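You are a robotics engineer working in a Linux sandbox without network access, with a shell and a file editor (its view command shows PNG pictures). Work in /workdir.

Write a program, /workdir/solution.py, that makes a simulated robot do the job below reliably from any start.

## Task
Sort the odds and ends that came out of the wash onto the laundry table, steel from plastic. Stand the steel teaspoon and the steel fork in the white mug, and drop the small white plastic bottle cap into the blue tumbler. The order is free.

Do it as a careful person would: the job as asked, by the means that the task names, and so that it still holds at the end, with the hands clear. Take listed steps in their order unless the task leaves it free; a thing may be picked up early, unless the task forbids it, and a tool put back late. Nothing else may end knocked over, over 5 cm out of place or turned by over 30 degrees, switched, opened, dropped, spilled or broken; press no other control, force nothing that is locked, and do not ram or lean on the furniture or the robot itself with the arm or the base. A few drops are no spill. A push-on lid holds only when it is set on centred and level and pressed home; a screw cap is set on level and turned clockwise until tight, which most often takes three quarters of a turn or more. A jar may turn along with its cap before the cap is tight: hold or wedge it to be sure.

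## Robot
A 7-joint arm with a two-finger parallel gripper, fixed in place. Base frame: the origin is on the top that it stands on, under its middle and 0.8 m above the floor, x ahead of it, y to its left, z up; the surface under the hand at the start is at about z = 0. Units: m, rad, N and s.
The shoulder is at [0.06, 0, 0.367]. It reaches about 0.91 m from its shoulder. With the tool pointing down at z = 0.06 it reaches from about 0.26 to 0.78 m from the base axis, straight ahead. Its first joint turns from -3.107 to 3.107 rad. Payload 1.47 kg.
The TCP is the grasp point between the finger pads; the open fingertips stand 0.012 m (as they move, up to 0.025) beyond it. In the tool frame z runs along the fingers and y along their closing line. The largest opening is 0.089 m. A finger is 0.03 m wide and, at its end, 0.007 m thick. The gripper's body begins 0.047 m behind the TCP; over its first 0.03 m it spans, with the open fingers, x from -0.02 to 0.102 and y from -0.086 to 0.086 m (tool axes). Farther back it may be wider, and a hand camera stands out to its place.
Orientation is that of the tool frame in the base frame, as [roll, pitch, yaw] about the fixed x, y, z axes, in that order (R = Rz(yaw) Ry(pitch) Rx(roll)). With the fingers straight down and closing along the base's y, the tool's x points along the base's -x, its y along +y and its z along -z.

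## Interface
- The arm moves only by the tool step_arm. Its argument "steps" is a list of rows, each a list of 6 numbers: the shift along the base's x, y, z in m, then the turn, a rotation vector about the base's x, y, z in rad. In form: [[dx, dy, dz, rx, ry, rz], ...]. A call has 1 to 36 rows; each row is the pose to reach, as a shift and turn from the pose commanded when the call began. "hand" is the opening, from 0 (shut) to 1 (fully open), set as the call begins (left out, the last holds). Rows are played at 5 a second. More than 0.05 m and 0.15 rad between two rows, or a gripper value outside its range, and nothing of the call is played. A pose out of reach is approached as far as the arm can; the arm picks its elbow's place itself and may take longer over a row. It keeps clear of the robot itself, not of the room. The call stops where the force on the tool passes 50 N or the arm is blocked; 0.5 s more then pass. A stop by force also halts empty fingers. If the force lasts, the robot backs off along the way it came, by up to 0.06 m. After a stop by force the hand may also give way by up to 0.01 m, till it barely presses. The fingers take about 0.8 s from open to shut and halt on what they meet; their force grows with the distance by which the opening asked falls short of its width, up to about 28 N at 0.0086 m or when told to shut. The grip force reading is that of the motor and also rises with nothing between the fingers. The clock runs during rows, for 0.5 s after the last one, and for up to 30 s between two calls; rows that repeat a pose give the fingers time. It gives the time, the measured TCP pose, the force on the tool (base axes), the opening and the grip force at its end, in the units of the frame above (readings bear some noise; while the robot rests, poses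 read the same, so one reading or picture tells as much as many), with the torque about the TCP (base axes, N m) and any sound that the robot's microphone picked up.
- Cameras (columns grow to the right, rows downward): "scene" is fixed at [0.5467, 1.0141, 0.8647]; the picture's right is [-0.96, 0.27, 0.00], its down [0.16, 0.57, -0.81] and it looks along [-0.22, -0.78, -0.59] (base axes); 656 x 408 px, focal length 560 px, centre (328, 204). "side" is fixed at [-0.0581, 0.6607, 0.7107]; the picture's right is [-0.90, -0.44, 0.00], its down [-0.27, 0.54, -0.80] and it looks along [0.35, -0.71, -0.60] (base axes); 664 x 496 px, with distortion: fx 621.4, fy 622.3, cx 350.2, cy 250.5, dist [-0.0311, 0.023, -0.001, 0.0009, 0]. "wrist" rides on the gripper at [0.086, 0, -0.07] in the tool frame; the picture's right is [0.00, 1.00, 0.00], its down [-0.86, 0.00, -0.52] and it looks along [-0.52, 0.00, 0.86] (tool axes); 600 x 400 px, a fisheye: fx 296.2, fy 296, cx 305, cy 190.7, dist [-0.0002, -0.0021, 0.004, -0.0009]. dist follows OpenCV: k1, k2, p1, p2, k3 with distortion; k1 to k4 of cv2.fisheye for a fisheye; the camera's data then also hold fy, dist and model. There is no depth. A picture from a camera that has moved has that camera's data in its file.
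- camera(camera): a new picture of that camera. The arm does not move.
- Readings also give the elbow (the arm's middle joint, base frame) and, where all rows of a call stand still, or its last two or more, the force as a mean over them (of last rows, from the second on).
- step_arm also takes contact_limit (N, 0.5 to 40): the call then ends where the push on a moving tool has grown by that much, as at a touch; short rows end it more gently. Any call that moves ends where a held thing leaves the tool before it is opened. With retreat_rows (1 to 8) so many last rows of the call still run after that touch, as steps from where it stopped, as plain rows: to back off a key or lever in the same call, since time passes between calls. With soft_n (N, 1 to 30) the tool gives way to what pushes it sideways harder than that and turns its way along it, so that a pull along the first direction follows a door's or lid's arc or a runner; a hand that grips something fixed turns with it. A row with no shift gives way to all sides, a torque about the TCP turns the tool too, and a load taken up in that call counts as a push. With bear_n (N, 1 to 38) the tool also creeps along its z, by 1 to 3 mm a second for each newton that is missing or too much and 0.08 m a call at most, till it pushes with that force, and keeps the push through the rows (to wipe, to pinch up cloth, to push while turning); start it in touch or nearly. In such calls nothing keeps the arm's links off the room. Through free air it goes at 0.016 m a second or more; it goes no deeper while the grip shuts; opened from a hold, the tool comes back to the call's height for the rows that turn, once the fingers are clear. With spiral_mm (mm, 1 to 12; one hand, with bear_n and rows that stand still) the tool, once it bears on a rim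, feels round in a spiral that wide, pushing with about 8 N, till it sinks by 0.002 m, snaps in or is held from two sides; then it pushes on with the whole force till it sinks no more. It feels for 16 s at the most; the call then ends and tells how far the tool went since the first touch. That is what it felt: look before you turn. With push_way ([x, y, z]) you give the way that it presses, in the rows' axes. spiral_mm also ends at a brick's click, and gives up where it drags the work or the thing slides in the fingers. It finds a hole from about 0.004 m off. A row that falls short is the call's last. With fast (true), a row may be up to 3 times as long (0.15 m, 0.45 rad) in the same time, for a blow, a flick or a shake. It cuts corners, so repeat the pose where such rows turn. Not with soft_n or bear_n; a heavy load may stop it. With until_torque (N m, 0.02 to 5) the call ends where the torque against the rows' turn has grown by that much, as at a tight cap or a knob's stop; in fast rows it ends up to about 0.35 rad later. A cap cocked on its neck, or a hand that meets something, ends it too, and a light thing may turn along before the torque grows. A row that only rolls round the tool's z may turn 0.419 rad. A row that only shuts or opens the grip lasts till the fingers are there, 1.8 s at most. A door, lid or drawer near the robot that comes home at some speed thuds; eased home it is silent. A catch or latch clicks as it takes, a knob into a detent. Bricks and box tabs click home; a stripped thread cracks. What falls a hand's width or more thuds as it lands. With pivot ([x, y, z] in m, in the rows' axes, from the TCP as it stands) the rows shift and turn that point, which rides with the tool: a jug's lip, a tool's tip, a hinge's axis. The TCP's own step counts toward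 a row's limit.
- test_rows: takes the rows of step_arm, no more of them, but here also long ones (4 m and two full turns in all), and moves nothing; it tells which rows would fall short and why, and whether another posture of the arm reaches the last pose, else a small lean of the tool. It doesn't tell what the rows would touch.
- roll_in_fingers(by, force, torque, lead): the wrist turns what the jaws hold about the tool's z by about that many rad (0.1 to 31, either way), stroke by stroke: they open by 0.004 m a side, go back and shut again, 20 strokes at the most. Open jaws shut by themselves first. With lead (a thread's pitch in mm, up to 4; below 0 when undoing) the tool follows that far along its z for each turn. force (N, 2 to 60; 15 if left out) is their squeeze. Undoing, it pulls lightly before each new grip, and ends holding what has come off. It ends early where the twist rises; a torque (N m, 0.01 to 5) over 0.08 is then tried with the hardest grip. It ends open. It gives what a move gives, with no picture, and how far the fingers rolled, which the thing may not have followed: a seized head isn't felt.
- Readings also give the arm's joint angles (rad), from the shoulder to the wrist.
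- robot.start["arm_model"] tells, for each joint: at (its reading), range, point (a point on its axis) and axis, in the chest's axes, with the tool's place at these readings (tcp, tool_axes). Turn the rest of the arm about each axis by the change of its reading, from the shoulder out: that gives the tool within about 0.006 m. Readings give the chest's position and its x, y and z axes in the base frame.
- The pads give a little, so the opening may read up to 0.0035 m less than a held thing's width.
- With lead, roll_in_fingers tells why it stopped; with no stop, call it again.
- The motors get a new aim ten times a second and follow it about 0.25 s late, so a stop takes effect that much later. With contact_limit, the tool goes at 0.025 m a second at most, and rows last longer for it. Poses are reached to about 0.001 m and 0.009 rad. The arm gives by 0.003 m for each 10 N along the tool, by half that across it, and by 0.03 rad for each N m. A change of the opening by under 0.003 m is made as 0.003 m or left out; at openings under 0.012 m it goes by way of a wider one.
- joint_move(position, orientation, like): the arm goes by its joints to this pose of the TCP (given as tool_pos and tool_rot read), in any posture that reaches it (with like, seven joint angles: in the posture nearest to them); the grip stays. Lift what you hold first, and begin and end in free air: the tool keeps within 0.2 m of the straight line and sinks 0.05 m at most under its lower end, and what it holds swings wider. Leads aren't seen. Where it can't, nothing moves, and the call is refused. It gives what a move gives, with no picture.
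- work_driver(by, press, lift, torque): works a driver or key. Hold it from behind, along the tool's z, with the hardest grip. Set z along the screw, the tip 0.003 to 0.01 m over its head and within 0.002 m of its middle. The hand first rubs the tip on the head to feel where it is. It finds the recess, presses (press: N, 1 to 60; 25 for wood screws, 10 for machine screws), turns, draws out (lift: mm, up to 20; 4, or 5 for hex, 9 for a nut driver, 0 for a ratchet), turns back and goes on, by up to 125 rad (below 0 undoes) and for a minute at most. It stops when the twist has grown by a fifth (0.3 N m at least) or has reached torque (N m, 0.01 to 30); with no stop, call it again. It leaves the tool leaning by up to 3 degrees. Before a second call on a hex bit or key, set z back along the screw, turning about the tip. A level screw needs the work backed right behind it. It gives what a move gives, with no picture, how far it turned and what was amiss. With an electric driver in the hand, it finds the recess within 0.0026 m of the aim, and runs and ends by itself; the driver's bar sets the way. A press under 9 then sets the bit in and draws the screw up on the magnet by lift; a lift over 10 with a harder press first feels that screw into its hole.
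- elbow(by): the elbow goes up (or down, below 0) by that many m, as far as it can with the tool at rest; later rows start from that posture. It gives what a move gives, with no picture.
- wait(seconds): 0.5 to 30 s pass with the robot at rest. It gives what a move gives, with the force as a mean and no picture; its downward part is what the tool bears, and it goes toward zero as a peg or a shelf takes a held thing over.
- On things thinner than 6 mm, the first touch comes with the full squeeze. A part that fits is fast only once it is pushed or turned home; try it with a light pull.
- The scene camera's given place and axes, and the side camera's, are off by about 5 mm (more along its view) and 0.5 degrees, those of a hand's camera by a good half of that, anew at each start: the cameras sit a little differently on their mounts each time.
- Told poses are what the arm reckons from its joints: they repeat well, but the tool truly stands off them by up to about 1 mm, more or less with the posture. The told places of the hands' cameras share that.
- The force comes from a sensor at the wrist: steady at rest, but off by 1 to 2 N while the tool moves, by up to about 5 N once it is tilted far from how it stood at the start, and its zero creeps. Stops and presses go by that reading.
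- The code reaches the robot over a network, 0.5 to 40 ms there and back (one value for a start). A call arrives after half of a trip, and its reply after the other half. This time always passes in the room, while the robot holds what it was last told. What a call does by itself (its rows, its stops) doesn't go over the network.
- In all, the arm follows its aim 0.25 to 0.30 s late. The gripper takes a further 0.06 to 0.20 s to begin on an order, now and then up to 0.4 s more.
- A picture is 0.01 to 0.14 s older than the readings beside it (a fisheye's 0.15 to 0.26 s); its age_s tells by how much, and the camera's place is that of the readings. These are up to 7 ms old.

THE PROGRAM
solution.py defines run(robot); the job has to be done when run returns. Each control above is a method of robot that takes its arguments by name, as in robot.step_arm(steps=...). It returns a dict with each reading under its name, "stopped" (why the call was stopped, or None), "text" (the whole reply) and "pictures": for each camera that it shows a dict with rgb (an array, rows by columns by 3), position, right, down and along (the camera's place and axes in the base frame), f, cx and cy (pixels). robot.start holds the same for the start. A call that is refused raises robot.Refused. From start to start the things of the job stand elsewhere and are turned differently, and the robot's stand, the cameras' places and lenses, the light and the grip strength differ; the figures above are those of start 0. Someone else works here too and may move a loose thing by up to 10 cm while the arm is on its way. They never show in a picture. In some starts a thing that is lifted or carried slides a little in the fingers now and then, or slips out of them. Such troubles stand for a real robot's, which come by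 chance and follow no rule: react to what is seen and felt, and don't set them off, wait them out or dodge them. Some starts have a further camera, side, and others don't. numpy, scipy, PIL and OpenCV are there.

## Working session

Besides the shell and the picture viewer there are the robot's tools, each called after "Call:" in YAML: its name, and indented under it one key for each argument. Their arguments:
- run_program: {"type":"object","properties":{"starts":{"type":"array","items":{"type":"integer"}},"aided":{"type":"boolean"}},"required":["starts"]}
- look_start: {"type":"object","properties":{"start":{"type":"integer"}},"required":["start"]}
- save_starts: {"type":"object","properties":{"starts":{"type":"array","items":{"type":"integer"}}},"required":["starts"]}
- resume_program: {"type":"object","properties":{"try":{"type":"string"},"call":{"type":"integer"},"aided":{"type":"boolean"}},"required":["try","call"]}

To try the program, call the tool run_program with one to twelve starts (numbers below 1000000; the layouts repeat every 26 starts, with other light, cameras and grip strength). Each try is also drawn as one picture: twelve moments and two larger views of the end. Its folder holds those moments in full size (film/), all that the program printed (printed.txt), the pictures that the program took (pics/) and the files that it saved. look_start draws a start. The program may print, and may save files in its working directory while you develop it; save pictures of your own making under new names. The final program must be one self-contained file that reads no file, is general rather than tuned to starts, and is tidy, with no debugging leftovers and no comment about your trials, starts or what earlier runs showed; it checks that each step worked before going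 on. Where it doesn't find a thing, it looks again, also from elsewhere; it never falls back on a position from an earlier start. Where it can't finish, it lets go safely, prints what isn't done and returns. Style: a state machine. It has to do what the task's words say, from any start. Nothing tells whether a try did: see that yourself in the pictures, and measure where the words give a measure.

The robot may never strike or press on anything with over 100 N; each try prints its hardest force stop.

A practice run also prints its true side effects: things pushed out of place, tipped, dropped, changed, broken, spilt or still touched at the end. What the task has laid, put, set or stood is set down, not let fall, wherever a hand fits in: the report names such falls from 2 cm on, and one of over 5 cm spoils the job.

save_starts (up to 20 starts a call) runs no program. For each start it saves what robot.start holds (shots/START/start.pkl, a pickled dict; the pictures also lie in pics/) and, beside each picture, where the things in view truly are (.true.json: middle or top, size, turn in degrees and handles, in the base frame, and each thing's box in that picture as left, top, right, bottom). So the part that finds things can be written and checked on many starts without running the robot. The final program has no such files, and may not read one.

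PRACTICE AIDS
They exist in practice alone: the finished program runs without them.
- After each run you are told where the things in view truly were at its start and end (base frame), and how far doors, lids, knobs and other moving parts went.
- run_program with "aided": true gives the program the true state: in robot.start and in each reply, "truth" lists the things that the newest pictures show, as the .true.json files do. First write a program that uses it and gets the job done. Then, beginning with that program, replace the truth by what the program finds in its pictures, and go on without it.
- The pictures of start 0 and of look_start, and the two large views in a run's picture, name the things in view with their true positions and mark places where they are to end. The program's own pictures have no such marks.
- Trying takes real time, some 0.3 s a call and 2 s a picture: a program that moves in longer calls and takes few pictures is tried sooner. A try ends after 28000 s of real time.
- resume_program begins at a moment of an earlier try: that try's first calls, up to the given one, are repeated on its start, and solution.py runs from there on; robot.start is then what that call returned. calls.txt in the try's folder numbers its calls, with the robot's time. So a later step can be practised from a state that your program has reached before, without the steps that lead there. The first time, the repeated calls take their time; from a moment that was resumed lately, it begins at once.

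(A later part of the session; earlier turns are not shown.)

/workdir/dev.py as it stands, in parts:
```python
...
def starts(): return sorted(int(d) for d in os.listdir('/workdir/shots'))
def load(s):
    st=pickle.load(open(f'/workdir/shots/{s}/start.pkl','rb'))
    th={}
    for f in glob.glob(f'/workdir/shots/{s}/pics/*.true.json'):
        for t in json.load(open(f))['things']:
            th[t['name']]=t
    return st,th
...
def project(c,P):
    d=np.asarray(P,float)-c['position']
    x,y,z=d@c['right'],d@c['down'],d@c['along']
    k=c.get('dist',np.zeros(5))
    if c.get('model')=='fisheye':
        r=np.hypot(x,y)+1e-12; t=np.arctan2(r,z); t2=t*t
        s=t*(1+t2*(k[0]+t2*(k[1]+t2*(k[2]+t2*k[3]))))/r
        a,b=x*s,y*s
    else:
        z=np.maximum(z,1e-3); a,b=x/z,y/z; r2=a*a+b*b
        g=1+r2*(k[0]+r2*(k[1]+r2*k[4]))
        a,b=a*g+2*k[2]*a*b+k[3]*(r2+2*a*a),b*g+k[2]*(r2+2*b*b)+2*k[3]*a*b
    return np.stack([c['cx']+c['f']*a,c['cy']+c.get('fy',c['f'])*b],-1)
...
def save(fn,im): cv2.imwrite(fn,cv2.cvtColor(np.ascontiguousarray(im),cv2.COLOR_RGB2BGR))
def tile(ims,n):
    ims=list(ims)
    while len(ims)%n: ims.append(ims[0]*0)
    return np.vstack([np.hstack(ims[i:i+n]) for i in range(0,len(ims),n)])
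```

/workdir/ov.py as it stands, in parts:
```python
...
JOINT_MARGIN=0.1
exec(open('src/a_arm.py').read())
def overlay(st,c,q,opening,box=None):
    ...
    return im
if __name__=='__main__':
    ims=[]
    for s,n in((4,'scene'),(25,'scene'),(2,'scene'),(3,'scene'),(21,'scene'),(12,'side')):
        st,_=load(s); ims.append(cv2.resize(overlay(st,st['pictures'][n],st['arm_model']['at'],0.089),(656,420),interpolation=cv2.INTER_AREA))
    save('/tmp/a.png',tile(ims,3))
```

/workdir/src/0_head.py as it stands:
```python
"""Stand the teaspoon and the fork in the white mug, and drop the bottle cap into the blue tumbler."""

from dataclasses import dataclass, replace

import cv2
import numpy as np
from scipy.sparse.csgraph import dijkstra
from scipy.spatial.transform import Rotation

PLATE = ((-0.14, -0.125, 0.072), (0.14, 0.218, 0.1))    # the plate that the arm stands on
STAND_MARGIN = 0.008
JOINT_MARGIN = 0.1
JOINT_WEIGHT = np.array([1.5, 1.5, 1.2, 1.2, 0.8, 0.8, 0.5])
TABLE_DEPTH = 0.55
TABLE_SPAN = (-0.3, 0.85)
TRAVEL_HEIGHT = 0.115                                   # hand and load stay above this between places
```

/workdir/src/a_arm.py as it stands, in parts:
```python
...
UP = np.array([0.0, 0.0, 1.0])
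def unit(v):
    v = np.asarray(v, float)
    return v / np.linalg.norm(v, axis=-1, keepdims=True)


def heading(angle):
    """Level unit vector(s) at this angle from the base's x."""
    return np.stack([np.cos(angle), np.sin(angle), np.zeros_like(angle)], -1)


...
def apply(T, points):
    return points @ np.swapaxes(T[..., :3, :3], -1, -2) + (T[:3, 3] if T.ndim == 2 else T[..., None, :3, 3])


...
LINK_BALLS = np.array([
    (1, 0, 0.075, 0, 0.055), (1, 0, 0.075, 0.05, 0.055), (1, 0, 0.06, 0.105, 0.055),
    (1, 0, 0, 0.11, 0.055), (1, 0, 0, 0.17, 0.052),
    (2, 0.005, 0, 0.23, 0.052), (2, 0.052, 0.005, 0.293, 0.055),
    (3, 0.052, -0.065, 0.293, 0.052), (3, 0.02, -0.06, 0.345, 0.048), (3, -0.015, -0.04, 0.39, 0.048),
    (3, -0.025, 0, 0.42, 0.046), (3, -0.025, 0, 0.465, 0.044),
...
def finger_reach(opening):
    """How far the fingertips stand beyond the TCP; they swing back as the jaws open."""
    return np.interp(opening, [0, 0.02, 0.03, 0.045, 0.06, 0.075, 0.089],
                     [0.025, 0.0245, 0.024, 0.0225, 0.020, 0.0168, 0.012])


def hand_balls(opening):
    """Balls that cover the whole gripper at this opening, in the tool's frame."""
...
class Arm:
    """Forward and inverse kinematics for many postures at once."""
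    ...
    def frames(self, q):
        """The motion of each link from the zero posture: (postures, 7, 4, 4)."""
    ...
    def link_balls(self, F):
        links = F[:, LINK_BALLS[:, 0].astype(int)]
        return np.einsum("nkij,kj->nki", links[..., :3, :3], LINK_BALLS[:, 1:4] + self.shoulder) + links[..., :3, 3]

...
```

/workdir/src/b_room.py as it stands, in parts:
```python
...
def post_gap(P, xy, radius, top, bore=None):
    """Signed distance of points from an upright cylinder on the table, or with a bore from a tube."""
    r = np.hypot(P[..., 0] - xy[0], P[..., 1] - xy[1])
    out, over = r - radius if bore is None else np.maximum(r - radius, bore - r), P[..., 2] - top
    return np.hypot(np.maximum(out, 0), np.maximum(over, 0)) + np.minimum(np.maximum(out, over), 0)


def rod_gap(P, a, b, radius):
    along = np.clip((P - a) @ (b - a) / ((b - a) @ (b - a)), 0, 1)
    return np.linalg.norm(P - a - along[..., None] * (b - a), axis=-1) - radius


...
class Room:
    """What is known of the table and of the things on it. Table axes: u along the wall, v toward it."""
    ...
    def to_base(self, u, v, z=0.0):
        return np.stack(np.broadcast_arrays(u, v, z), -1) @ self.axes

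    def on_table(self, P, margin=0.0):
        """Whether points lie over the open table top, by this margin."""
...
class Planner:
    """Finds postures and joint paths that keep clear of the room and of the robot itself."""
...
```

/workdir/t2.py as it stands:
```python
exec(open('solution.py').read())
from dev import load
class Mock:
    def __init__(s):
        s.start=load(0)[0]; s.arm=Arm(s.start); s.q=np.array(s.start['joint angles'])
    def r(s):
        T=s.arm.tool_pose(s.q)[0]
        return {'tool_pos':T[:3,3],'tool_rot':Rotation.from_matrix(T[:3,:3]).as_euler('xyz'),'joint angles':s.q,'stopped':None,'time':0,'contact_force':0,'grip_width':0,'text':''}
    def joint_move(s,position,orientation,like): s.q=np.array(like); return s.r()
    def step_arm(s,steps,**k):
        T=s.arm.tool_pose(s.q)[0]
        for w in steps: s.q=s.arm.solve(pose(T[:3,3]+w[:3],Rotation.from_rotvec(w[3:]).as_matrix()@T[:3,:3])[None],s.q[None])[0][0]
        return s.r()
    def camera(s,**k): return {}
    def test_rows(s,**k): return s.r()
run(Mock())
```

```bash
cd /workdir; head -18 runs/008_start0/printed.txt | cut -c1-220; python3 - <<'E'
import cv2,glob,numpy as np
f=sorted(glob.glob('/workdir/runs/008_start0/pics/*wrist.png'))[1:]
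cv2.imwrite('/tmp/a.png',np.hstack([cv2.imread(x) for x in f]))
E
```

```text
jm [-1.373 -1.051  0.69   2.261  0.547  1.499  2.205] [ 0.015  0.016 -0.004 -0.001 -0.011 -0.005  0.012] [-0.  0. -0.] None 2.0
jm [-1.427 -0.65   1.535  2.237  0.458  1.826  2.093] [ 0.005 -0.006 -0.006  0.002  0.003  0.001 -0.004] [-0.001  0.    -0.   ] None 1.9
jm [-0.883 -0.225  0.797  2.165  0.344  1.405  2.036] [ 0.043  0.012 -0.038  0.001 -0.011 -0.005  0.006] [ 0.001  0.    -0.001] None 1.6000000000000005
jm [ 0.091  0.023  0.127  2.613 -0.006  0.506  1.865] [-0.231  0.     0.229 -0.    -0.008  0.002  0.004] [-0.  0.  0.] None 1.799999999999999
pred [ 0.167  0.453  0.029  2.569 -0.108  0.12   1.943] got [ 0.061  0.459  0.089  2.557 -0.353  0.134  2.133]
1.0 15.0 [0.4196, 0.0796, 0.0122] [-0.4, -0.1, 0.8] 0.0888 stopped in row 11: the force on the tool changed b [ 0.087  0.524  0.058  2.541 -0.356  0.079  2.133]
0.7 19.8 [0.4202, 0.0805, 0.021] [-0.3, -0.2, 0.8] 0.0621 stopped in row 7: the force on the tool changed by [ 0.065  0.494  0.084  2.548 -0.333  0.108  2.114]
0.5 24.4 [0.4207, 0.0797, 0.0238] [0.3, 0.2, 0.7] 0.0439 stopped in row 5: the force on the tool changed by [ 0.075  0.482  0.077  2.552 -0.328  0.119  2.112]
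0.35 30.1 [0.4204, 0.0797, 0.0251] [0.0, 0.0, 0.3] 0.0308 stopped in row 4: the force on the tool changed by [ 0.089  0.475  0.066  2.557 -0.326  0.11   2.112]
0.25 34.4 [0.4207, 0.0793, 0.0255] [-0.5, 0.4, 0.7] 0.0221 stopped in row 5: the force on the tool changed by [ 0.073  0.475  0.08   2.553 -0.314  0.124  2.098]
0.12 38.6 [0.4206, 0.0794, 0.0252] [-0.6, 0.3, 0.5] 0.0108 stopped in row 4: the force on the tool changed by [ 0.075  0.475  0.08   2.553 -0.309  0.124  2.094]
0.0 43.0 [0.4209, 0.0794, 0.0244] [-0.6, 0.4, 0.8] 0.0 stopped in row 5: the force on the tool changed by [ 0.079  0.478  0.077  2.55  -0.305  0.122  2.091]
jm [ 0.703 -0.325  0.1    2.971  0.067  0.495  1.96 ] [-0.031 -0.003  0.043  0.003  0.022 -0.005 -0.007] [-0.001  0.    -0.   ] None 1.6999999999999957
jm [ 0.786 -0.324 -0.003  2.972 -0.002  0.494 -1.134] [ 0.02  -0.002 -0.025  0.002 -0.015 -0.     0.012] [-0. -0.  0.] None 4.200000000000003
jm [ 1.027 -0.106 -0.05   2.744 -0.409  0.876  1.637] [-0.116 -0.002  0.123  0.     0.015 -0.002 -0.007] [-0.     0.001  0.001] None 4.0
jm [ 1.146  0.009 -0.048  2.647 -0.518  0.988  2.72 ] [-0.226 -0.002  0.228  0.001 -0.002  0.002 -0.003] [-0.  0.  0.] None 2.0
no pose (0.202, 0.006) 1 0
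no pose (0.202, 0.006) -1 0
```

View /tmp/a.png

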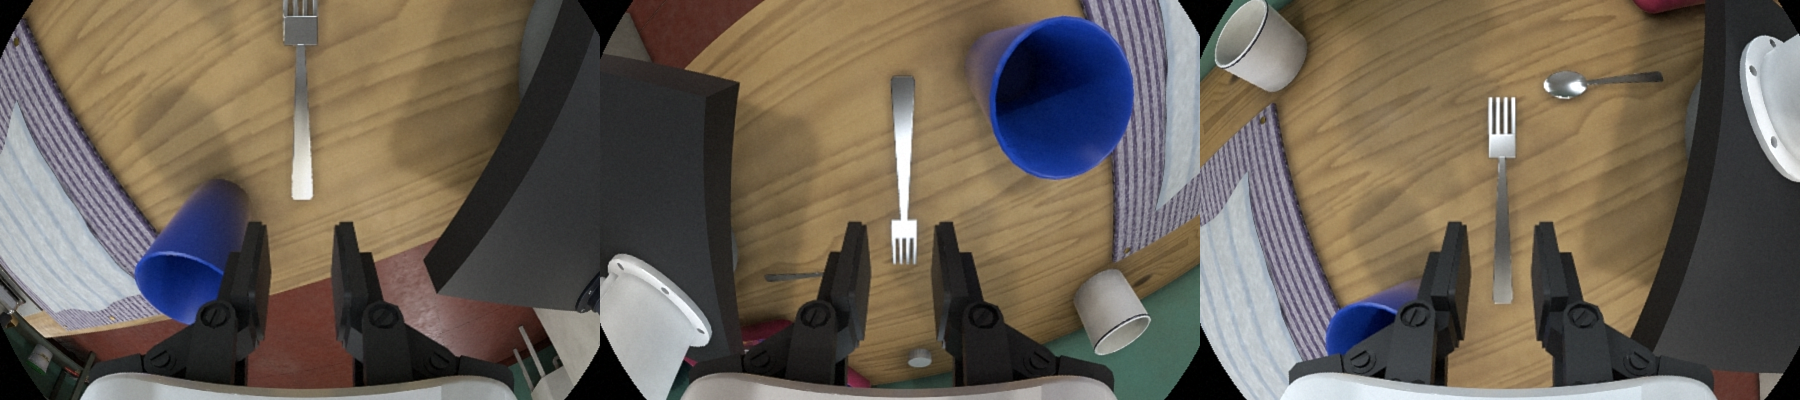

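```bash
cd /workdir
python3 - <<'E'
s=open('src/a_arm.py').read()
s=s.replace("""[0, 0.02, 0.03, 0.045, 0.06, 0.075, 0.089],
                     [0.025, 0.0245, 0.024, 0.0225, 0.020, 0.0168, 0.012])""","""[0, 0.011, 0.022, 0.031, 0.044, 0.062, 0.075, 0.089],
                     [0.0244, 0.0251, 0.0254, 0.025, 0.0238, 0.0208, 0.0172, 0.012])""")
open('src/a_arm.py','w').write(s)
E
cat >> dev.py <<'E'
def pic(fn):
    c=json.load(open(fn[:-4]+'.json')); c={k:(np.array(v) if isinstance(v,list) else v) for k,v in c.items()}
    c['rgb']=cv2.imread(fn)[...,::-1].copy(); return c
E
python3 - <<'E'
from dev import *
f=sorted(glob.glob('/workdir/runs/008_start0/pics/*wrist.png'))[1:]
ims=[]
for fn,c0,yaw in ((f[1],(0.26,0.148),-70),(f[2],(0.26,0.148),-70),(f[2],(0.202,0.006),31)):
    c=pic(fn); a=np.array([np.cos(np.radians(yaw)),np.sin(np.radians(yaw)),0]); b=np.array([-a[1],a[0],0])
    S,T=np.meshgrid(np.arange(-0.11,0.11,0.0002),np.arange(-0.02,0.02,0.0002))
    uv=project(c,np.r_[c0,0.002]+S[...,None]*a+T[...,None]*b).astype(np.float32)
    im=cv2.remap(c['rgb'],uv[...,0],uv[...,1],cv2.INTER_CUBIC)
    im[::4,::50]=(0,255,0); im[::50,::4]=(0,255,0); im[:,550]=(255,0,0); ims.append(im)
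save('/tmp/a.png',np.vstack(ims))
E
```

```text
(no output)
```

View /tmp/a.png

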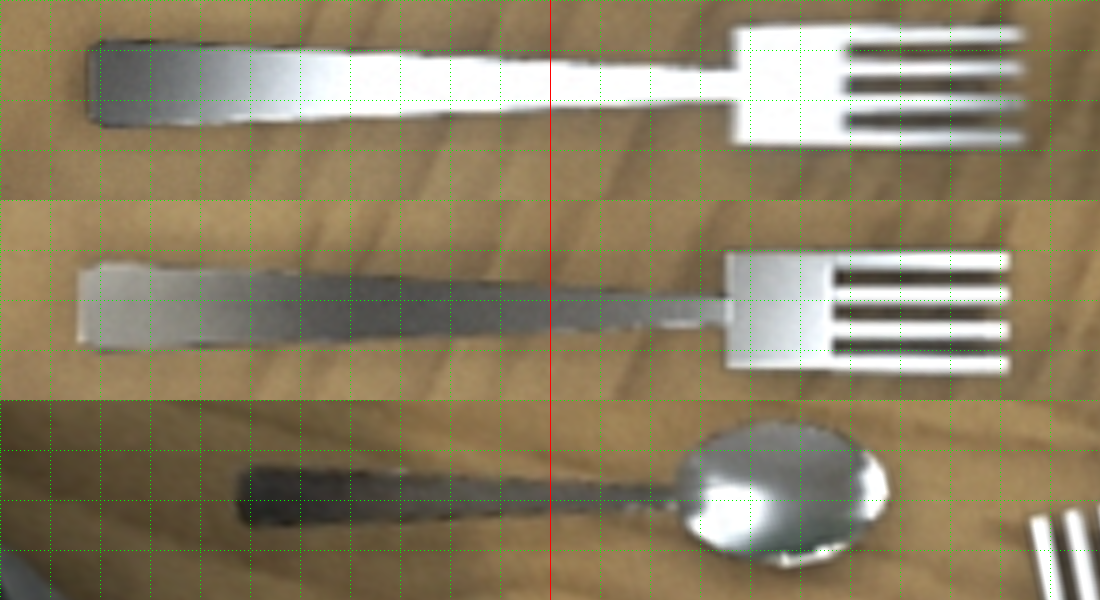

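```bash
cd /workdir; cat > src/c_things.py <<'E'
# ---------------------------------------------------------------- the things

@dataclass(frozen=True)
class Round:
    """A mug, tumbler or cap. at: its middle over the table; lying: None, or the way from its foot to its mouth."""
    colour: str
    foot: float
    rim: float
    height: float
    at: tuple = (0.0, 0.0)
    lying: float = None
    ears: tuple = ()          # the ways in which a handle may stand out
    score: float = 0.0

    def axis_ends(self, at, lying):
        at = np.concatenate([at, np.zeros_like(at[..., :1])], -1)
        if lying is None:
            return at, at + self.height * UP
        half = heading(lying) * self.height / 2
        return at - half + self.foot * UP, at + half + self.rim * UP

    def rings(self, at, lying, count=24):
        """Points round the foot and the rim, for many places at once."""
        foot, mouth = self.axis_ends(at, lying)
        first = heading(np.zeros(len(at)) if lying is None else lying + np.pi / 2)
        second = np.cross(unit(mouth - foot), first)
        angle = np.linspace(0, 2 * np.pi, count, endpoint=False)[:, None]
        ring = first[:, None] * np.cos(angle) + second[:, None] * np.sin(angle)
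        return np.concatenate([foot[:, None] + self.foot * ring, mouth[:, None] + self.rim * ring], 1)

    def points(self):
        return self.rings(np.array([self.at]), None if self.lying is None else np.array([self.lying]))[0]

    @property
    def middle(self):
        return self.points().mean(0)

    def gap(self, P, hollow=False):
        if self.lying is not None:
            return rod_gap(P, *self.axis_ends(np.array(self.at), self.lying), self.rim)
        gap = post_gap(P, self.at, self.rim, self.height, self.rim - 0.004 if hollow else None)
        if len(self.ears):
            ears = self.at + 0.057 * heading(np.array(self.ears))[:, :2]
            gap = np.minimum(gap, post_gap(P[..., None, :], ears.T, 0.014, self.height - 0.008).min(-1))
        return gap


@dataclass(frozen=True)
class Utensil:
    """A flat fork or spoon. at: its middle; yaw: the way from its handle to its head."""
    length: float
    handle: tuple             # its length, its width at the end and at the neck
    tines: bool
    at: tuple = (0.0, 0.0)
    yaw: float = 0.0
    score: float = 0.0

    def width(self, from_end):
        return np.interp(from_end, [0, self.handle[0]], self.handle[1:])

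    def covers(self, along, across):
        """Whether the points, given from its middle, lie on it."""
        s, across = along + self.length / 2, np.abs(across)
        head = (s - self.handle[0]) / (self.length - self.handle[0])
        if self.tines:
            on_head = (head >= 0) & (head <= 1) & (across < 0.012) & ((head < 0.39) | ((across - 0.002) % 0.007 < 0.003))
        else:
            on_head = np.hypot(2 * head - 1, across / 0.0125) < 1
        return on_head | ((s > 0) & (head < 0.05) & (across < self.width(s) / 2))

    def spot(self, from_end):
        """The point on its middle line this far from the handle's end."""
        return np.r_[self.at, 0.002] + np.multiply.outer(np.asarray(from_end) - self.length / 2, heading(self.yaw))

    def points(self):
        side = heading(self.yaw + np.pi / 2) * 0.012
        line = self.spot(np.linspace(0, self.length, 6))
        return np.vstack([line - side, line + side])

    @property
    def middle(self):
        return self.spot(self.length / 2)

    def gap(self, P, hollow=False):
        sunk = -0.006 * UP
        return np.minimum(rod_gap(P, self.spot(0.005) + sunk, self.spot(self.handle[0]) + sunk, 0.009),
                          rod_gap(P, self.spot(self.handle[0] + 0.008) + sunk, self.spot(self.length - 0.008) + sunk, 0.014))


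SHAPES = {
    "tumbler": Round("blue", 0.028, 0.0372, 0.105),
    "mug": Round("white", 0.038, 0.0405, 0.085),
    "cap": Round("white", 0.017, 0.017, 0.016),
    "fork": Utensil(0.185, (0.1285, 0.017, 0.006), True),
    "teaspoon": Utensil(0.13, (0.09, 0.012, 0.0045), False),
}
E
cat > src/d_vision.py <<'E'
# ---------------------------------------------------------------- seeing

def ramp(x, zero, one):
    return np.clip((x - zero) / (one - zero), 0, 1).astype(np.float32)


def sample(image, uv):
    """The image's values at pixel positions of any shape; zero outside of it."""
    flat = uv.reshape(-1, 2).astype(np.float32)
    rows = np.resize(flat, (len(flat) // 1024 + 1, 1024, 2))
    values = cv2.remap(image, rows[..., 0], rows[..., 1], cv2.INTER_LINEAR)
    return values.reshape(-1, *image.shape[2:])[:len(flat)].reshape(uv.shape[:-1] + image.shape[2:])


def tints(rgb):
    """Log colour ratios (red to green, blue to green) and log brightness."""
    log = np.log(np.asarray(rgb, np.float32) + 6)
    return np.stack([log[..., 0] - log[..., 1], log[..., 2] - log[..., 1]], -1), log.mean(-1)


class View:
    """One picture, with its lens, its colour classes and the parts of it that the robot hides."""

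    def __init__(self, picture, robot_balls):
        self.rgb = np.ascontiguousarray(picture["rgb"][..., :3], np.uint8)
        self.position = np.array(picture["position"], float)
        self.axes = np.array([picture["right"], picture["down"], picture["along"]], float)
        self.focal = np.array([picture["f"], picture.get("fy", picture["f"])])
        self.centre = np.array([picture["cx"], picture["cy"]])
        self.dist = np.array(picture.get("dist", np.zeros(5)), float)
        self.fisheye = picture.get("model") == "fisheye"
        self.open = self.unhidden(robot_balls)
        self.smooth = cv2.GaussianBlur(self.rgb.astype(np.float32), (0, 0), 0.7)
        hue, strength, value = np.moveaxis(cv2.cvtColor(self.smooth / 255, cv2.COLOR_RGB2HSV), -1, 0)
        lit = value > 0.08
        self.maps = {name: (mask & lit).astype(np.float32) for name, mask in {
            "wood": (hue > 22) & (hue < 55) & (strength > 0.28),
            "green": (hue > 100) & (hue < 200) & (strength > 0.12),
            "pink": (hue > 315) & (hue < 352) & (strength > 0.45)}.items()}

    def project(self, P):
        x, y, z = np.moveaxis((P - self.position) @ self.axes.T, -1, 0)
        k = self.dist
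        if self.fisheye:
            r = np.hypot(x, y) + 1e-12
            angle = np.arctan2(r, z)
            scale = angle * np.polyval([*k[3::-1], 1], np.minimum(angle, 1.4) ** 2) / r
            a, b = x * scale, y * scale
        else:
            a, b = x / np.maximum(z, 1e-3), y / np.maximum(z, 1e-3)
            r2 = a * a + b * b
            scale = np.polyval([k[4], k[1], k[0], 1], np.minimum(r2, 1))
            a, b = (a * scale + 2 * k[2] * a * b + k[3] * (r2 + 2 * a * a),
                    b * scale + 2 * k[3] * a * b + k[2] * (r2 + 2 * b * b))
        return np.stack([a, b], -1) * self.focal + self.centre

    def unhidden(self, balls, step=4):
        """1 where the picture shows neither the robot nor the lens's dark corners."""
        height, width = self.rgb.shape[:2]
        columns, rows = np.meshgrid(np.arange(step / 2, width, step), np.arange(step / 2, height, step))
        flat = (np.stack([columns, rows], -1) - self.centre) / self.focal
        r = np.linalg.norm(flat, axis=-1, keepdims=True) + 1e-9
        angle = r if self.fisheye else np.arctan(r)
        rays = np.concatenate([flat / r * np.sin(angle), np.cos(angle)], -1) @ self.axes
        balls = np.vstack([balls, [(0.06, 0, z, 0.062 if z < 0.13 else 0.054) for z in np.arange(0.11, 0.4, 0.03)],
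                           [(-0.1, 0.17, z, 0.038) for z in np.arange(0.11, 0.8, 0.03)]])
        to = balls[:, :3] - self.position
        distance = np.linalg.norm(to, axis=1)
        seen = distance > balls[:, 3] + 0.01
        spread = np.arcsin(balls[seen, 3] / distance[seen]) + 0.012
        hidden = (rays @ unit(to[seen]).T > np.cos(spread)).any(-1) | (angle[..., 0] > 1.05)
        crossings = (np.array(PLATE)[:, None, None] - self.position) / np.where(rays == 0, 1e-9, rays)
        enter, leave = crossings.min(0).max(-1), crossings.max(0).min(-1)
        hidden |= (enter < leave + 0.004) & (leave > 0)
        return cv2.resize((~hidden).astype(np.float32), (width, height), interpolation=cv2.INTER_NEAREST)

    def balance(self, room):
        """Adds the colour classes that depend on the light; the table's wood is the grey card."""
        u, v = np.meshgrid(np.arange(-0.2, 0.7, 0.01), room.wall - np.arange(0.01, TABLE_DEPTH, 0.01))
        uv = self.project(room.to_base(u, v))
        wood = sample(self.smooth, uv)[sample(self.maps["wood"] * self.open, uv) > 0.9]
        wood_tint, wood_light = (np.median(x, 0) for x in tints(wood if len(wood) > 30 else [(150, 120, 70)]))
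        tint, light = tints(self.smooth)
        red, blue = np.moveaxis(tint - (wood_tint - WOOD_TINT), -1, 0)
        self.maps["white"] = ramp(np.hypot(red, blue), 0.36, 0.16) * ramp(light - wood_light, -1.0, -0.55)
        self.maps["blue"] = ramp(np.minimum(blue, (blue - red) / 1.6), 0.25, 0.5)
        self.maps["purple"] = ramp(np.minimum(blue - 0.05, red + 0.04), 0.0, 0.03) * (np.hypot(red, blue) < 0.4)
        return self

    def without(self, things, grow=2):
        """The open part of the picture, less what these things cover."""
        covered = np.zeros(self.open.shape, np.uint8)
        for thing in things:
            hull = cv2.convexHull(np.clip(self.project(thing.points()), -2000, 2000).round().astype(np.int32))
            cv2.fillConvexPoly(covered, hull, 1)
        return self.open * (1 - cv2.dilate(covered, np.ones((2 * grow + 1,) * 2, np.uint8)))


def find_wall(views, near=None):
    """Angle and distance of the line where the wood meets the green wall, and how much of it was seen."""
    def best(angles, distances, gap):
        angle, distance, u = np.meshgrid(angles, distances, np.arange(-0.1, 0.9, 0.01), indexing="ij")
        line = heading(angle) * distance[..., None] + heading(angle + np.pi / 2) * u[..., None]
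        votes = sum((1 if view.fisheye else 0.3)
                    * (sample(view.maps["wood"], view.project(line - gap * heading(angle)))
                       * sample(view.maps["green"], view.project(line + gap * heading(angle)))).sum(-1)
                    for view in views)
        i, j = np.unravel_index(cv2.GaussianBlur(votes, (3, 3), 0).argmax(), votes.shape)
        return angles[i], distances[j], votes[i, j]

    angle, distance = near or best(np.radians(np.arange(-180, 180, 2.0)), np.arange(0.25, 0.7, 0.01), 0.02)[:2]
    return best(angle + np.radians(np.arange(-3, 3.1, 0.25)), distance + np.arange(-0.03, 0.031, 0.002), 0.005)


def find_patch(views, room, colour, height):
    """The box, in table axes, round the largest patch of this colour on the table, or None."""
    u, v = np.meshgrid(np.arange(-0.6, 0.9, 0.004), room.wall - np.arange(0, TABLE_DEPTH, 0.004))
    votes = looks = 1e-3
    for view in views:
        uv, weight = view.project(room.to_base(u, v, height)), 3 if view.fisheye else 1
        votes = votes + weight * sample(view.maps[colour] * view.open, uv)
        looks = looks + weight * sample(view.open, uv)
    mask = cv2.morphologyEx(((votes > 0.4 * looks) & (looks > 0.5)).astype(np.uint8), cv2.MORPH_CLOSE, np.ones((5, 5)))
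    count, labels, stats, _ = cv2.connectedComponentsWithStats(cv2.morphologyEx(mask, cv2.MORPH_OPEN, np.ones((3, 3))))
    if count < 2 or stats[1:, cv2.CC_STAT_AREA].max() < 250:
        return None
    patch = labels == 1 + stats[1:, cv2.CC_STAT_AREA].argmax()
    (u0, u1), (v0, v1) = (np.percentile(x[patch], (0.3, 99.7)) for x in (u, v))
    return (u0 - 0.003, v0 - 0.003, -1), (u1 + 0.003, v1 + 0.003, height + 0.004)


def climb(score, start, steps):
    """Improves the parameters start on ever finer grids; score rates many sets of them at once."""
    best = np.array(start, float)
    grid = np.stack(np.meshgrid(*[np.arange(-2, 3)] * len(best)), -1).reshape(-1, len(best))
    grid = grid[np.argsort(np.abs(grid).sum(1), kind="stable")]
    for step in steps:
        trials = best + grid * step
        scores = score(trials, step[0])
        best = trials[scores.argmax()]
    return best, float(scores.max())


def outline_score(view, shape, at, lying, blur, mask):
    """How well the shape's colour fills its outline and stops there, from 0 to 1, for many places at once."""
    uv = view.project(shape.rings(at, lying))
    corner = np.take_along_axis(uv, (uv @ heading(np.linspace(0, 2 * np.pi, 24, endpoint=False))[:, :2].T)
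                                .argmax(1)[..., None], 1)
    edge = np.roll(corner, -1, 1) - corner
    length = np.linalg.norm(edge, axis=-1)
    outward = (edge[..., ::-1] * (1, -1) / (length[..., None] + 1e-9))[:, :, None]
    rim = corner[:, :, None] + np.array([1 / 6, 1 / 2, 5 / 6])[:, None] * edge[:, :, None]
    middle = uv.mean(1)[:, None, None]
    pixels = view.focal[0] / np.linalg.norm(np.c_[at, np.zeros(len(at))] - view.position, axis=1)
    band = np.maximum(1.2, (blur + 0.0012) * pixels)[:, None, None, None]
    layers = np.dstack([view.maps[shape.colour], mask])
    inside, outside, core = (sample(layers, p) for p in (rim - band * outward, rim + band * outward, (rim + middle) / 2))
    weight = length[..., None] * inside[..., 1] * outside[..., 1]
    total = np.maximum(weight.sum((1, 2)), 0.7 * 3 * length.sum(1))
    contrast = (weight * (inside[..., 0] - outside[..., 0])).sum((1, 2)) / total
    filled = (weight * core[..., 0]).sum((1, 2)) / (weight.sum((1, 2)) + 1e-6)
    return contrast * (0.4 + 0.6 * filled)


def search_places(room, near, radius, step):
    u, v = np.meshgrid(np.arange(*TABLE_SPAN, step), room.wall - np.arange(0.01, TABLE_DEPTH, step))
    P = room.to_base(u, v).reshape(-1, 3)
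    keep = room.on_table(P) & (np.hypot(P[:, 0], P[:, 1]) > 0.11)
    if near is not None:
        keep &= np.linalg.norm(P[:, :2] - near, axis=1) < radius
    return P[keep, :2]


def find_round(view, room, shape, others=(), near=None, radius=0.15, may_lie=False):
    """The best fit of a mug, tumbler or cap in this view, or None."""
    step = shape.rim / 4
    mask = view.without(others)
    places = search_places(room, near, radius, step)
    found = []
    for lying in (False, True)[:1 + may_lie]:
        middles = np.c_[places, np.full(len(places), shape.rim if lying else shape.height / 2)]
        probes = middles[:, None] + 0.5 * shape.foot * heading(np.arange(6) * np.pi / 3)
        trials = places[sample(view.maps[shape.colour] * mask, view.project(probes)).mean(1) > 0.45]
        if lying:
            trials = np.array([(*p, yaw) for p in trials[::2] for yaw in np.arange(12) * np.pi / 6])
        if not len(trials):
            continue

        def score(x, blur):
            return outline_score(view, shape, x[:, :2], x[:, 2] if lying else None, blur, mask)

        scores = np.concatenate([score(trials[i:i + 2000], step) for i in range(0, len(trials), 2000)])
        for _ in range(4 if lying else 3):
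            start = trials[scores.argmax()]
            x, value = climb(score, start, np.outer((0.5, 0.2, 0.07, 0.03), (step, step, 0.3)[:len(start)]))
            found.append(replace(shape, at=tuple(x[:2]), lying=x[2] if lying else None, score=value))
            scores[np.linalg.norm((trials - start) * (1, 1, 0.03)[:len(start)], axis=1) < shape.rim] = -1
    return max(found, key=lambda thing: thing.score, default=None)


def find_ears(views, mug):
    """The ways in which the mug's handle may stand out: all that no view shows to be bare."""
    ways = np.linspace(0, 2 * np.pi, 24, endpoint=False)
    out, z, aside = (x.ravel() for x in np.meshgrid((0.058, 0.064), np.linspace(0.03, 0.068, 6), (-0.1, 0, 0.1)))
    P = np.r_[mug.at, 0] + heading(ways[:, None] + aside) * out[:, None] + z[:, None] * UP
    bare = np.zeros(len(ways), bool)
    for view in views:
        uv = view.project(P)
        seen = sample(view.without([mug]), uv) > 0.9
        white = (sample(view.maps["white"], uv) * seen).sum(1) / np.maximum(seen.sum(1), 1)
        bare |= (seen.mean(1) > 0.6) & (white < 0.08)
    return tuple(ways[~bare])


class FlatMap:
    """The table from above as one view shows it, marked where something narrow differs from what lies round it."""

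    def __init__(self, view, room, others, low, high, cell):
        self.room, self.low, self.cell = room, np.array(low), cell
        u, v = np.meshgrid(np.arange(low[0], high[0], cell), np.arange(low[1], high[1], cell))
        P = room.to_base(u, v, 0.002)
        uv = view.project(P)
        self.valid = ((sample(view.without(others), uv) > 0.9) & room.on_table(P)).astype(np.float32)
        rgb = sample(view.smooth, uv)
        if self.valid.any():
            nearest = distance_transform_edt(self.valid == 0, return_distances=False, return_indices=True)
            wide = cv2.blur(rgb * self.valid[..., None], (41, 41)) / (cv2.blur(self.valid, (41, 41))[..., None] + 1e-6)
            rgb = np.where(self.valid[..., None] > 0, rgb, wide[tuple(nearest)])
        ground = cv2.medianBlur(np.clip(rgb, 0, 255).astype(np.uint8), int(0.025 / cell) * 2 + 1)
        (tint, light), (ground_tint, ground_light) = tints(rgb), tints(ground)
        self.odd = self.valid * ramp(np.hypot(np.linalg.norm(tint - ground_tint, axis=-1),
                                              0.4 * np.maximum(np.abs(light - ground_light) - 0.25, 0)), 0.05, 0.33)

    def read(self, P):
        return sample(np.dstack([self.odd, self.valid]), ((P @ self.room.axes.T)[..., :2] - self.low) / self.cell)


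def stencil(shape, cell):
    """Points on and round a utensil, from its middle, and how far each is covered by it."""
    along, across = np.meshgrid(np.arange(-shape.length / 2 - 0.012, shape.length / 2 + 0.012, 0.0005),
                                np.arange(-0.022, 0.0221, 0.0005))
    on = shape.covers(along, across)
    near = distance_transform_edt(~on) * 0.0005 < 0.009
    soft = cv2.GaussianBlur(on.astype(np.float32), (0, 0), 0.7 * cell / 0.0005)
    pick = (slice(None, None, round(cell / 0.0005)),) * 2
    return tuple(x[pick][near[pick]] for x in (along, across, soft))


def stencil_score(flat, shape, points, trials):
    """How well the marks on the map match the utensil at each of these (x, y, yaw), from 0 to 1."""
    along, across, cover = points
    P = (np.c_[trials[:, :2], np.zeros(len(trials))][:, None] + heading(trials[:, 2])[:, None] * along[:, None]
         + heading(trials[:, 2] + np.pi / 2)[:, None] * across[:, None])
    odd, valid = np.moveaxis(flat.read(P), -1, 0)
    count = valid.sum(1, keepdims=True) + 1e-6
    a = valid * (odd - (valid * odd).sum(1, keepdims=True) / count)
    b = valid * (cover - (valid * cover).sum(1, keepdims=True) / count)
    match = (a * b).sum(1) / np.sqrt(((a * a).sum(1) + 0.004 * count[:, 0]) * (b * b).sum(1) + 1e-9)
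    return match * np.sqrt(np.minimum(1, (valid * cover).sum(1) / cover.sum() / 0.85))


def find_utensil(view, room, shape, others=(), near=None, radius=0.15):
    """The best fit of a fork or spoon that lies flat on the table in this view, or None."""
    places = search_places(room, near, radius, 0.005)
    if not len(places):
        return None
    Q = places @ room.axes[:2, :2].T
    flat = FlatMap(view, room, others, Q.min(0) - 0.11, Q.max(0) + 0.11, 0.002)
    along, across, cover = stencil(shape, 0.002)
    weight = (cover - cover.mean()) / ((cover - cover.mean()) ** 2).sum()
    cells = tuple(((Q - flat.low) / flat.cell).round().astype(int).T[::-1])
    size = int(shape.length / 2 / flat.cell) + 10
    trials, scores = [], []
    for yaw in np.radians(np.arange(0, 360, 5)):
        offset = (np.outer(along, heading(yaw)) + np.outer(across, heading(yaw + np.pi / 2))) @ room.axes[:2].T
        kernel = np.zeros((2 * size + 1,) * 2, np.float32)
        np.add.at(kernel, tuple((offset / flat.cell + size).round().astype(int).T[::-1]), weight)
        response = cv2.dilate(cv2.filter2D(flat.odd, -1, kernel, borderType=cv2.BORDER_CONSTANT), np.ones((3, 3)))[cells]
        top = np.argsort(-response)[:40]
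        trials += [(*p, yaw) for p in places[top]]
        scores += list(response[top])
    trials, scores, found = np.array(trials), np.array(scores), []
    for _ in range(6):
        start = trials[scores.argmax()]
        found.append(climb(lambda x, _: stencil_score(flat, shape, (along, across, cover), x), start,
                           np.outer((1, 0.5), (0.002, 0.002, 0.03))))
        scores[(np.linalg.norm(trials[:, :2] - start[:2], axis=1) < 0.03) & (np.cos(trials[:, 2] - start[2]) > 0.8)] = -1
    x = max(found, key=lambda f: f[1])[0]
    return fit_utensil(view, room, replace(shape, at=tuple(x[:2]), yaw=x[2]), others)


def fit_utensil(view, room, guess, others=()):
    """Refines the place of a utensil."""
    middle = (guess.middle @ room.axes.T)[:2]
    flat = FlatMap(view, room, others, middle - 0.14, middle + 0.14, 0.001)
    pixel = np.linalg.norm(guess.middle - view.position) / view.focal[0]
    points = stencil(guess, 0.001 if pixel < 0.0012 else 0.0015)
    x, score = climb(lambda x, _: stencil_score(flat, guess, points, x), (*guess.at, guess.yaw),
                     np.outer((1, 0.5, 0.2), (0.0015, 0.0015, 0.015)))
    return replace(guess, at=tuple(x[:2]), yaw=x[2], score=score)
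E
sed -i 's/^from scipy.sparse.csgraph/from scipy.ndimage import distance_transform_edt\nfrom scipy.sparse.csgraph/' src/0_head.py
echo 'WOOD_TINT = np.array([0.22, -0.48])                     # log colour ratios of the table top in white light' >> src/0_head.py
cat > lib.py <<'E'
import glob as _g
for _f in sorted(_g.glob('/workdir/src/*.py')): exec(compile(open(_f).read(),_f,'exec'))
from dev import load,starts,save,tile,pic
np.set_printoptions(precision=3,suppress=True,linewidth=200)
NAMES={'tumbler':'plastic tumbler','mug':'enamel mug','cap':'bottle cap','fork':'fork','teaspoon':'teaspoon'}
def rballs(arm,q,op):
    F=arm.frames(q); hb=hand_balls(op)
    return np.vstack([np.c_[arm.link_balls(F)[0],LINK_BALLS[:,4]],np.c_[apply(F[0,6]@arm.tool,hb[:,:3]),hb[:,3]]])
def layout(l):
    T={}
    for s in starts():
        if s%26==l: T.update(load(s)[1])
    out={}
    for n,t in NAMES.items():
        if t in T:
            c=T[t]['centre']; yaw=np.radians(T[t]['yaw'])
            if n=='mug': c=np.array(c)-0.0147*heading(yaw); out[n]=replace(SHAPES[n],at=tuple(c[:2]),ears=(yaw-0.26,yaw,yaw+0.26))
            elif n in('fork','teaspoon'): out[n]=replace(SHAPES[n],at=tuple(c[:2]),yaw=yaw)
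            else: out[n]=replace(SHAPES[n],at=tuple(c[:2]),lying=(np.radians(94) if c[2]<0.05 and n=='tumbler' else None))
    if 'mug' not in out and 'mug' in T:
        yaw=np.radians(T['mug']['yaw']); out['mug']=replace(SHAPES['mug'],at=tuple(T['mug']['top'][:2]),ears=(yaw-0.26,yaw,yaw+0.26))
    return out
E
cat > t3.py <<'E'
from lib import *
import time,sys,pickle
from multiprocessing import Pool
cv2.setNumThreads(1)
def one(s):
    st,_=load(s); T=layout(s%26); arm=Arm(st); b=rballs(arm,st['joint angles'],0.089); t0=time.time()
    V={n:View(p,b) for n,p in st['pictures'].items()}
    room=Room(*find_wall(V.values())[:2])
    for v in V.values(): v.balance(room)
    room.tray=find_patch(V.values(),room,'pink',0.035); mat=find_patch(V.values(),room,'purple',0.006)
    R=[]
    for cn,v in V.items():
        F={}
        for n in SHAPES:
            oth=[f for f in F.values() if f is not None and f.score>0.45]
            f=F[n]=find_round(v,room,SHAPES[n],oth,may_lie=n=='tumbler') if isinstance(SHAPES[n],Round) else find_utensil(v,room,SHAPES[n],oth)
            if n in T:
                vis=sample(v.open,v.project(T[n].points())).mean()
                R.append((s,cn,n,vis,0 if f is None else f.score,9 if f is None else np.linalg.norm(np.subtract(f.at,T[n].at)),np.degrees(np.arccos(np.cos(f.yaw-T[n].yaw))) if f is not None and hasattr(f,'yaw') else 0, getattr(f,'lying',None)))
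    return R,(s,room.wall,room.tray,mat,time.time()-t0)
if __name__=='__main__':
    out=Pool(2).map(one,starts()[:int(sys.argv[1])]); R=sum([o[0] for o in out],[]); pickle.dump(R,open('/tmp/R.pkl','wb'))
    for o in out[:26:3]: s,w,t,m,dt=o[1]; print(s,round(w,3),None if t is None else np.array(t)[:,:2].ravel(),None if m is None else np.array(m)[:,:2].ravel(),round(dt,1))
    for cn in('scene','side','wrist'):
        for n in SHAPES:
            r=[x for x in R if x[1]==cn and x[2]==n]; good=[x for x in r if x[5]<0.035 and x[6]<20]; bad=[x for x in r if x not in good]
            print(cn,n,len(good),'/',len(r),'score',np.percentile([x[4] for x in good],(0,10,50)),'err',np.percentile([x[5] for x in good],(50,90,100)),'bad',[(x[0],round(float(x[3]),1),round(x[4],2)) for x in sorted(bad,key=lambda x:-x[4])[:3]])
E
OMP_NUM_THREADS=1 python3 t3.py 26
```

```text
0 0.45 [-0.299  0.159  0.095  0.441] None 6.2
3 0.444 [-0.363  0.189  0.039  0.435] [ 0.425 -0.043  0.807  0.287] 6.7
6 0.446 [-0.375  0.195  0.027  0.449] None 6.1
9 0.45 [-0.102  0.191  0.031  0.453] None 6.6
12 0.45 [-0.359  0.191  0.027  0.437] [ 0.433 -0.081  0.539  0.285] 6.6
15 0.448 [-0.307  0.181  0.091  0.451] None 6.2
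18 0.452 [-0.335  0.181  0.075  0.455] [ 0.477 -0.083  0.583  0.287] 6.2
21 0.45 [-0.347  0.195  0.039  0.441] [ 0.413 -0.061  0.503  0.283] 6.3
24 0.45 [-0.355  0.175  0.035  0.453] [ 0.429 -0.085  0.597  0.289] 6.0
scene tumbler 23 / 26 score [0.324 0.344 0.435] err [0.011 0.022 0.03 ] bad [(6, 1.0, 0.4), (15, 1.0, 0.38), (4, 1.0, 0.38)]
scene mug 25 / 25 score [0.422 0.465 0.542] err [0.009 0.018 0.026] bad []
scene cap 25 / 26 score [0.706 0.79  0.915] err [0.011 0.017 0.028] bad [(3, 0.2, 0.37)]
scene fork 20 / 26 score [0.837 0.838 0.875] err [0.009 0.014 0.019] bad [(0, 1.0, 0.64), (1, 1.0, 0.64), (4, 0.7, 0.62)]
scene teaspoon 23 / 26 score [0.836 0.845 0.9  ] err [0.01  0.017 0.028] bad [(25, 0.7, 0.71), (4, 1.0, 0.68), (7, 1.0, 0.66)]
side tumbler 18 / 26 score [0.297 0.357 0.403] err [0.005 0.022 0.028] bad [(6, 1.0, 0.52), (3, 0.7, 0.46), (4, 1.0, 0.41)]
side mug 24 / 25 score [0.433 0.482 0.559] err [0.007 0.011 0.015] bad [(5, 0.8, 0.36)]
side cap 26 / 26 score [0.566 0.605 0.811] err [0.005 0.012 0.022] bad []
side fork 21 / 26 score [0.769 0.796 0.884] err [0.005 0.009 0.017] bad [(18, 0.5, 0.66), (4, 1.0, 0.66), (7, 0.7, 0.6)]
side teaspoon 23 / 26 score [0.753 0.834 0.906] err [0.005 0.012 0.021] bad [(9, 0.5, 0.7), (23, 1.0, 0.41), (17, 1.0, 0.21)]
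wrist tumbler 17 / 26 score [0.039 0.231 0.401] err [0.005 0.028 0.034] bad [(11, 0.9, 0.52), (13, 1.0, 0.38), (23, 1.0, 0.32)]
wrist mug 21 / 25 score [0.348 0.392 0.48 ] err [0.004 0.007 0.012] bad [(7, 0.4, 0.38), (19, 1.0, 0.33), (12, 0.0, 0.19)]
wrist cap 21 / 26 score [0.569 0.73  0.865] err [0.005 0.007 0.01 ] bad [(17, 0.0, 0.44), (14, 0.0, 0.41), (12, 0.0, 0.35)]
wrist fork 15 / 26 score [0.804 0.816 0.876] err [0.005 0.007 0.008] bad [(11, 0.1, 0.72), (8, 0.8, 0.71), (13, 0.2, 0.71)]
wrist teaspoon 17 / 26 score [0.499 0.789 0.907] err [0.004 0.009 0.016] bad [(15, 0.0, 0.68), (11, 1.0, 0.67), (24, 0.0, 0.66)]
```

```bash
cd /workdir
cat > t4.py <<'E'
from lib import *
from scipy.optimize import minimize
import dev
ims=[];res={'mug':[],'tumbler':[]}
for s,cn in [(6,'wrist'),(5,'wrist'),(1,'wrist'),(2,'scene'),(6,'side'),(14,'scene'),(16,'scene'),(20,'scene'),(3,'scene'),(22,'scene')]:
    st,_=load(s); T=layout(s%26); arm=Arm(st); b=rballs(arm,st['joint angles'],0.089)
    V={n:View(p,b) for n,p in st['pictures'].items()}; room=Room(*find_wall(V.values())[:2]); v=V[cn].balance(room)
    for n in res:
        t=T[n]; ly=None if t.lying is None else np.array([t.lying])
        def sh(x): return replace(t,at=tuple(x[:2]),foot=x[2],rim=x[3])
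        best=None
        for d in ((0,0),(0.008,0),(-0.008,0),(0,0.008),(0,-0.008)):
          x=np.r_[np.add(t.at,d),t.foot,t.rim]
          for bl in (0.004,0.0003):
            r=minimize(lambda x:-outline_score(v,sh(x),x[None,:2],ly,bl,v.open)[0],x,method='Nelder-Mead',options={'initial_simplex':np.vstack([x,x+0.003*np.eye(4)]),'xatol':1e-4}); x=r.x
          if best is None or r.fun<best.fun: best=r
        x=best.x; res[n].append(np.r_[x[2:]*1000,-best.fun])
        uv=v.project(sh(x).points()); c=uv.mean(0)
        M=np.array([[2,0,80-2*c[0]],[0,2,80-2*c[1]]])
        a=cv2.warpAffine(v.rgb,M,(160,160)); m=cv2.warpAffine((v.maps[t.colour]*255).astype(np.uint8),M,(160,160))
        cv2.polylines(a,[cv2.convexHull((uv*2+M[:,2]).astype(np.int32))],True,(255,0,0)); ims.append(np.vstack([a,np.dstack([m]*3)]))
for n in res: print(n,np.array(res[n]).T)
save('/tmp/a.png',tile(ims,10))
E
python3 t4.py
```

```text
mug [[38.715 37.692 38.038 39.338 38.604 39.041 39.79  39.812 39.841 40.248]
 [42.288 42.077 42.979 41.413 41.732 42.256 42.037 41.363 42.837 42.474]
 [ 0.444  0.428  0.727  0.858  0.71   0.724  0.825  0.767  0.83   0.867]]
tumbler [[ 1.899 -0.019  3.241 17.68   3.101  9.306 12.212 13.864 19.516  0.952]
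 [36.351 35.375 37.404 37.291 37.399 36.636 37.198 36.94  40.305 37.979]
 [ 0.752  0.538  0.73   0.512  0.721  0.772  0.599  0.665  0.653  0.725]]
```

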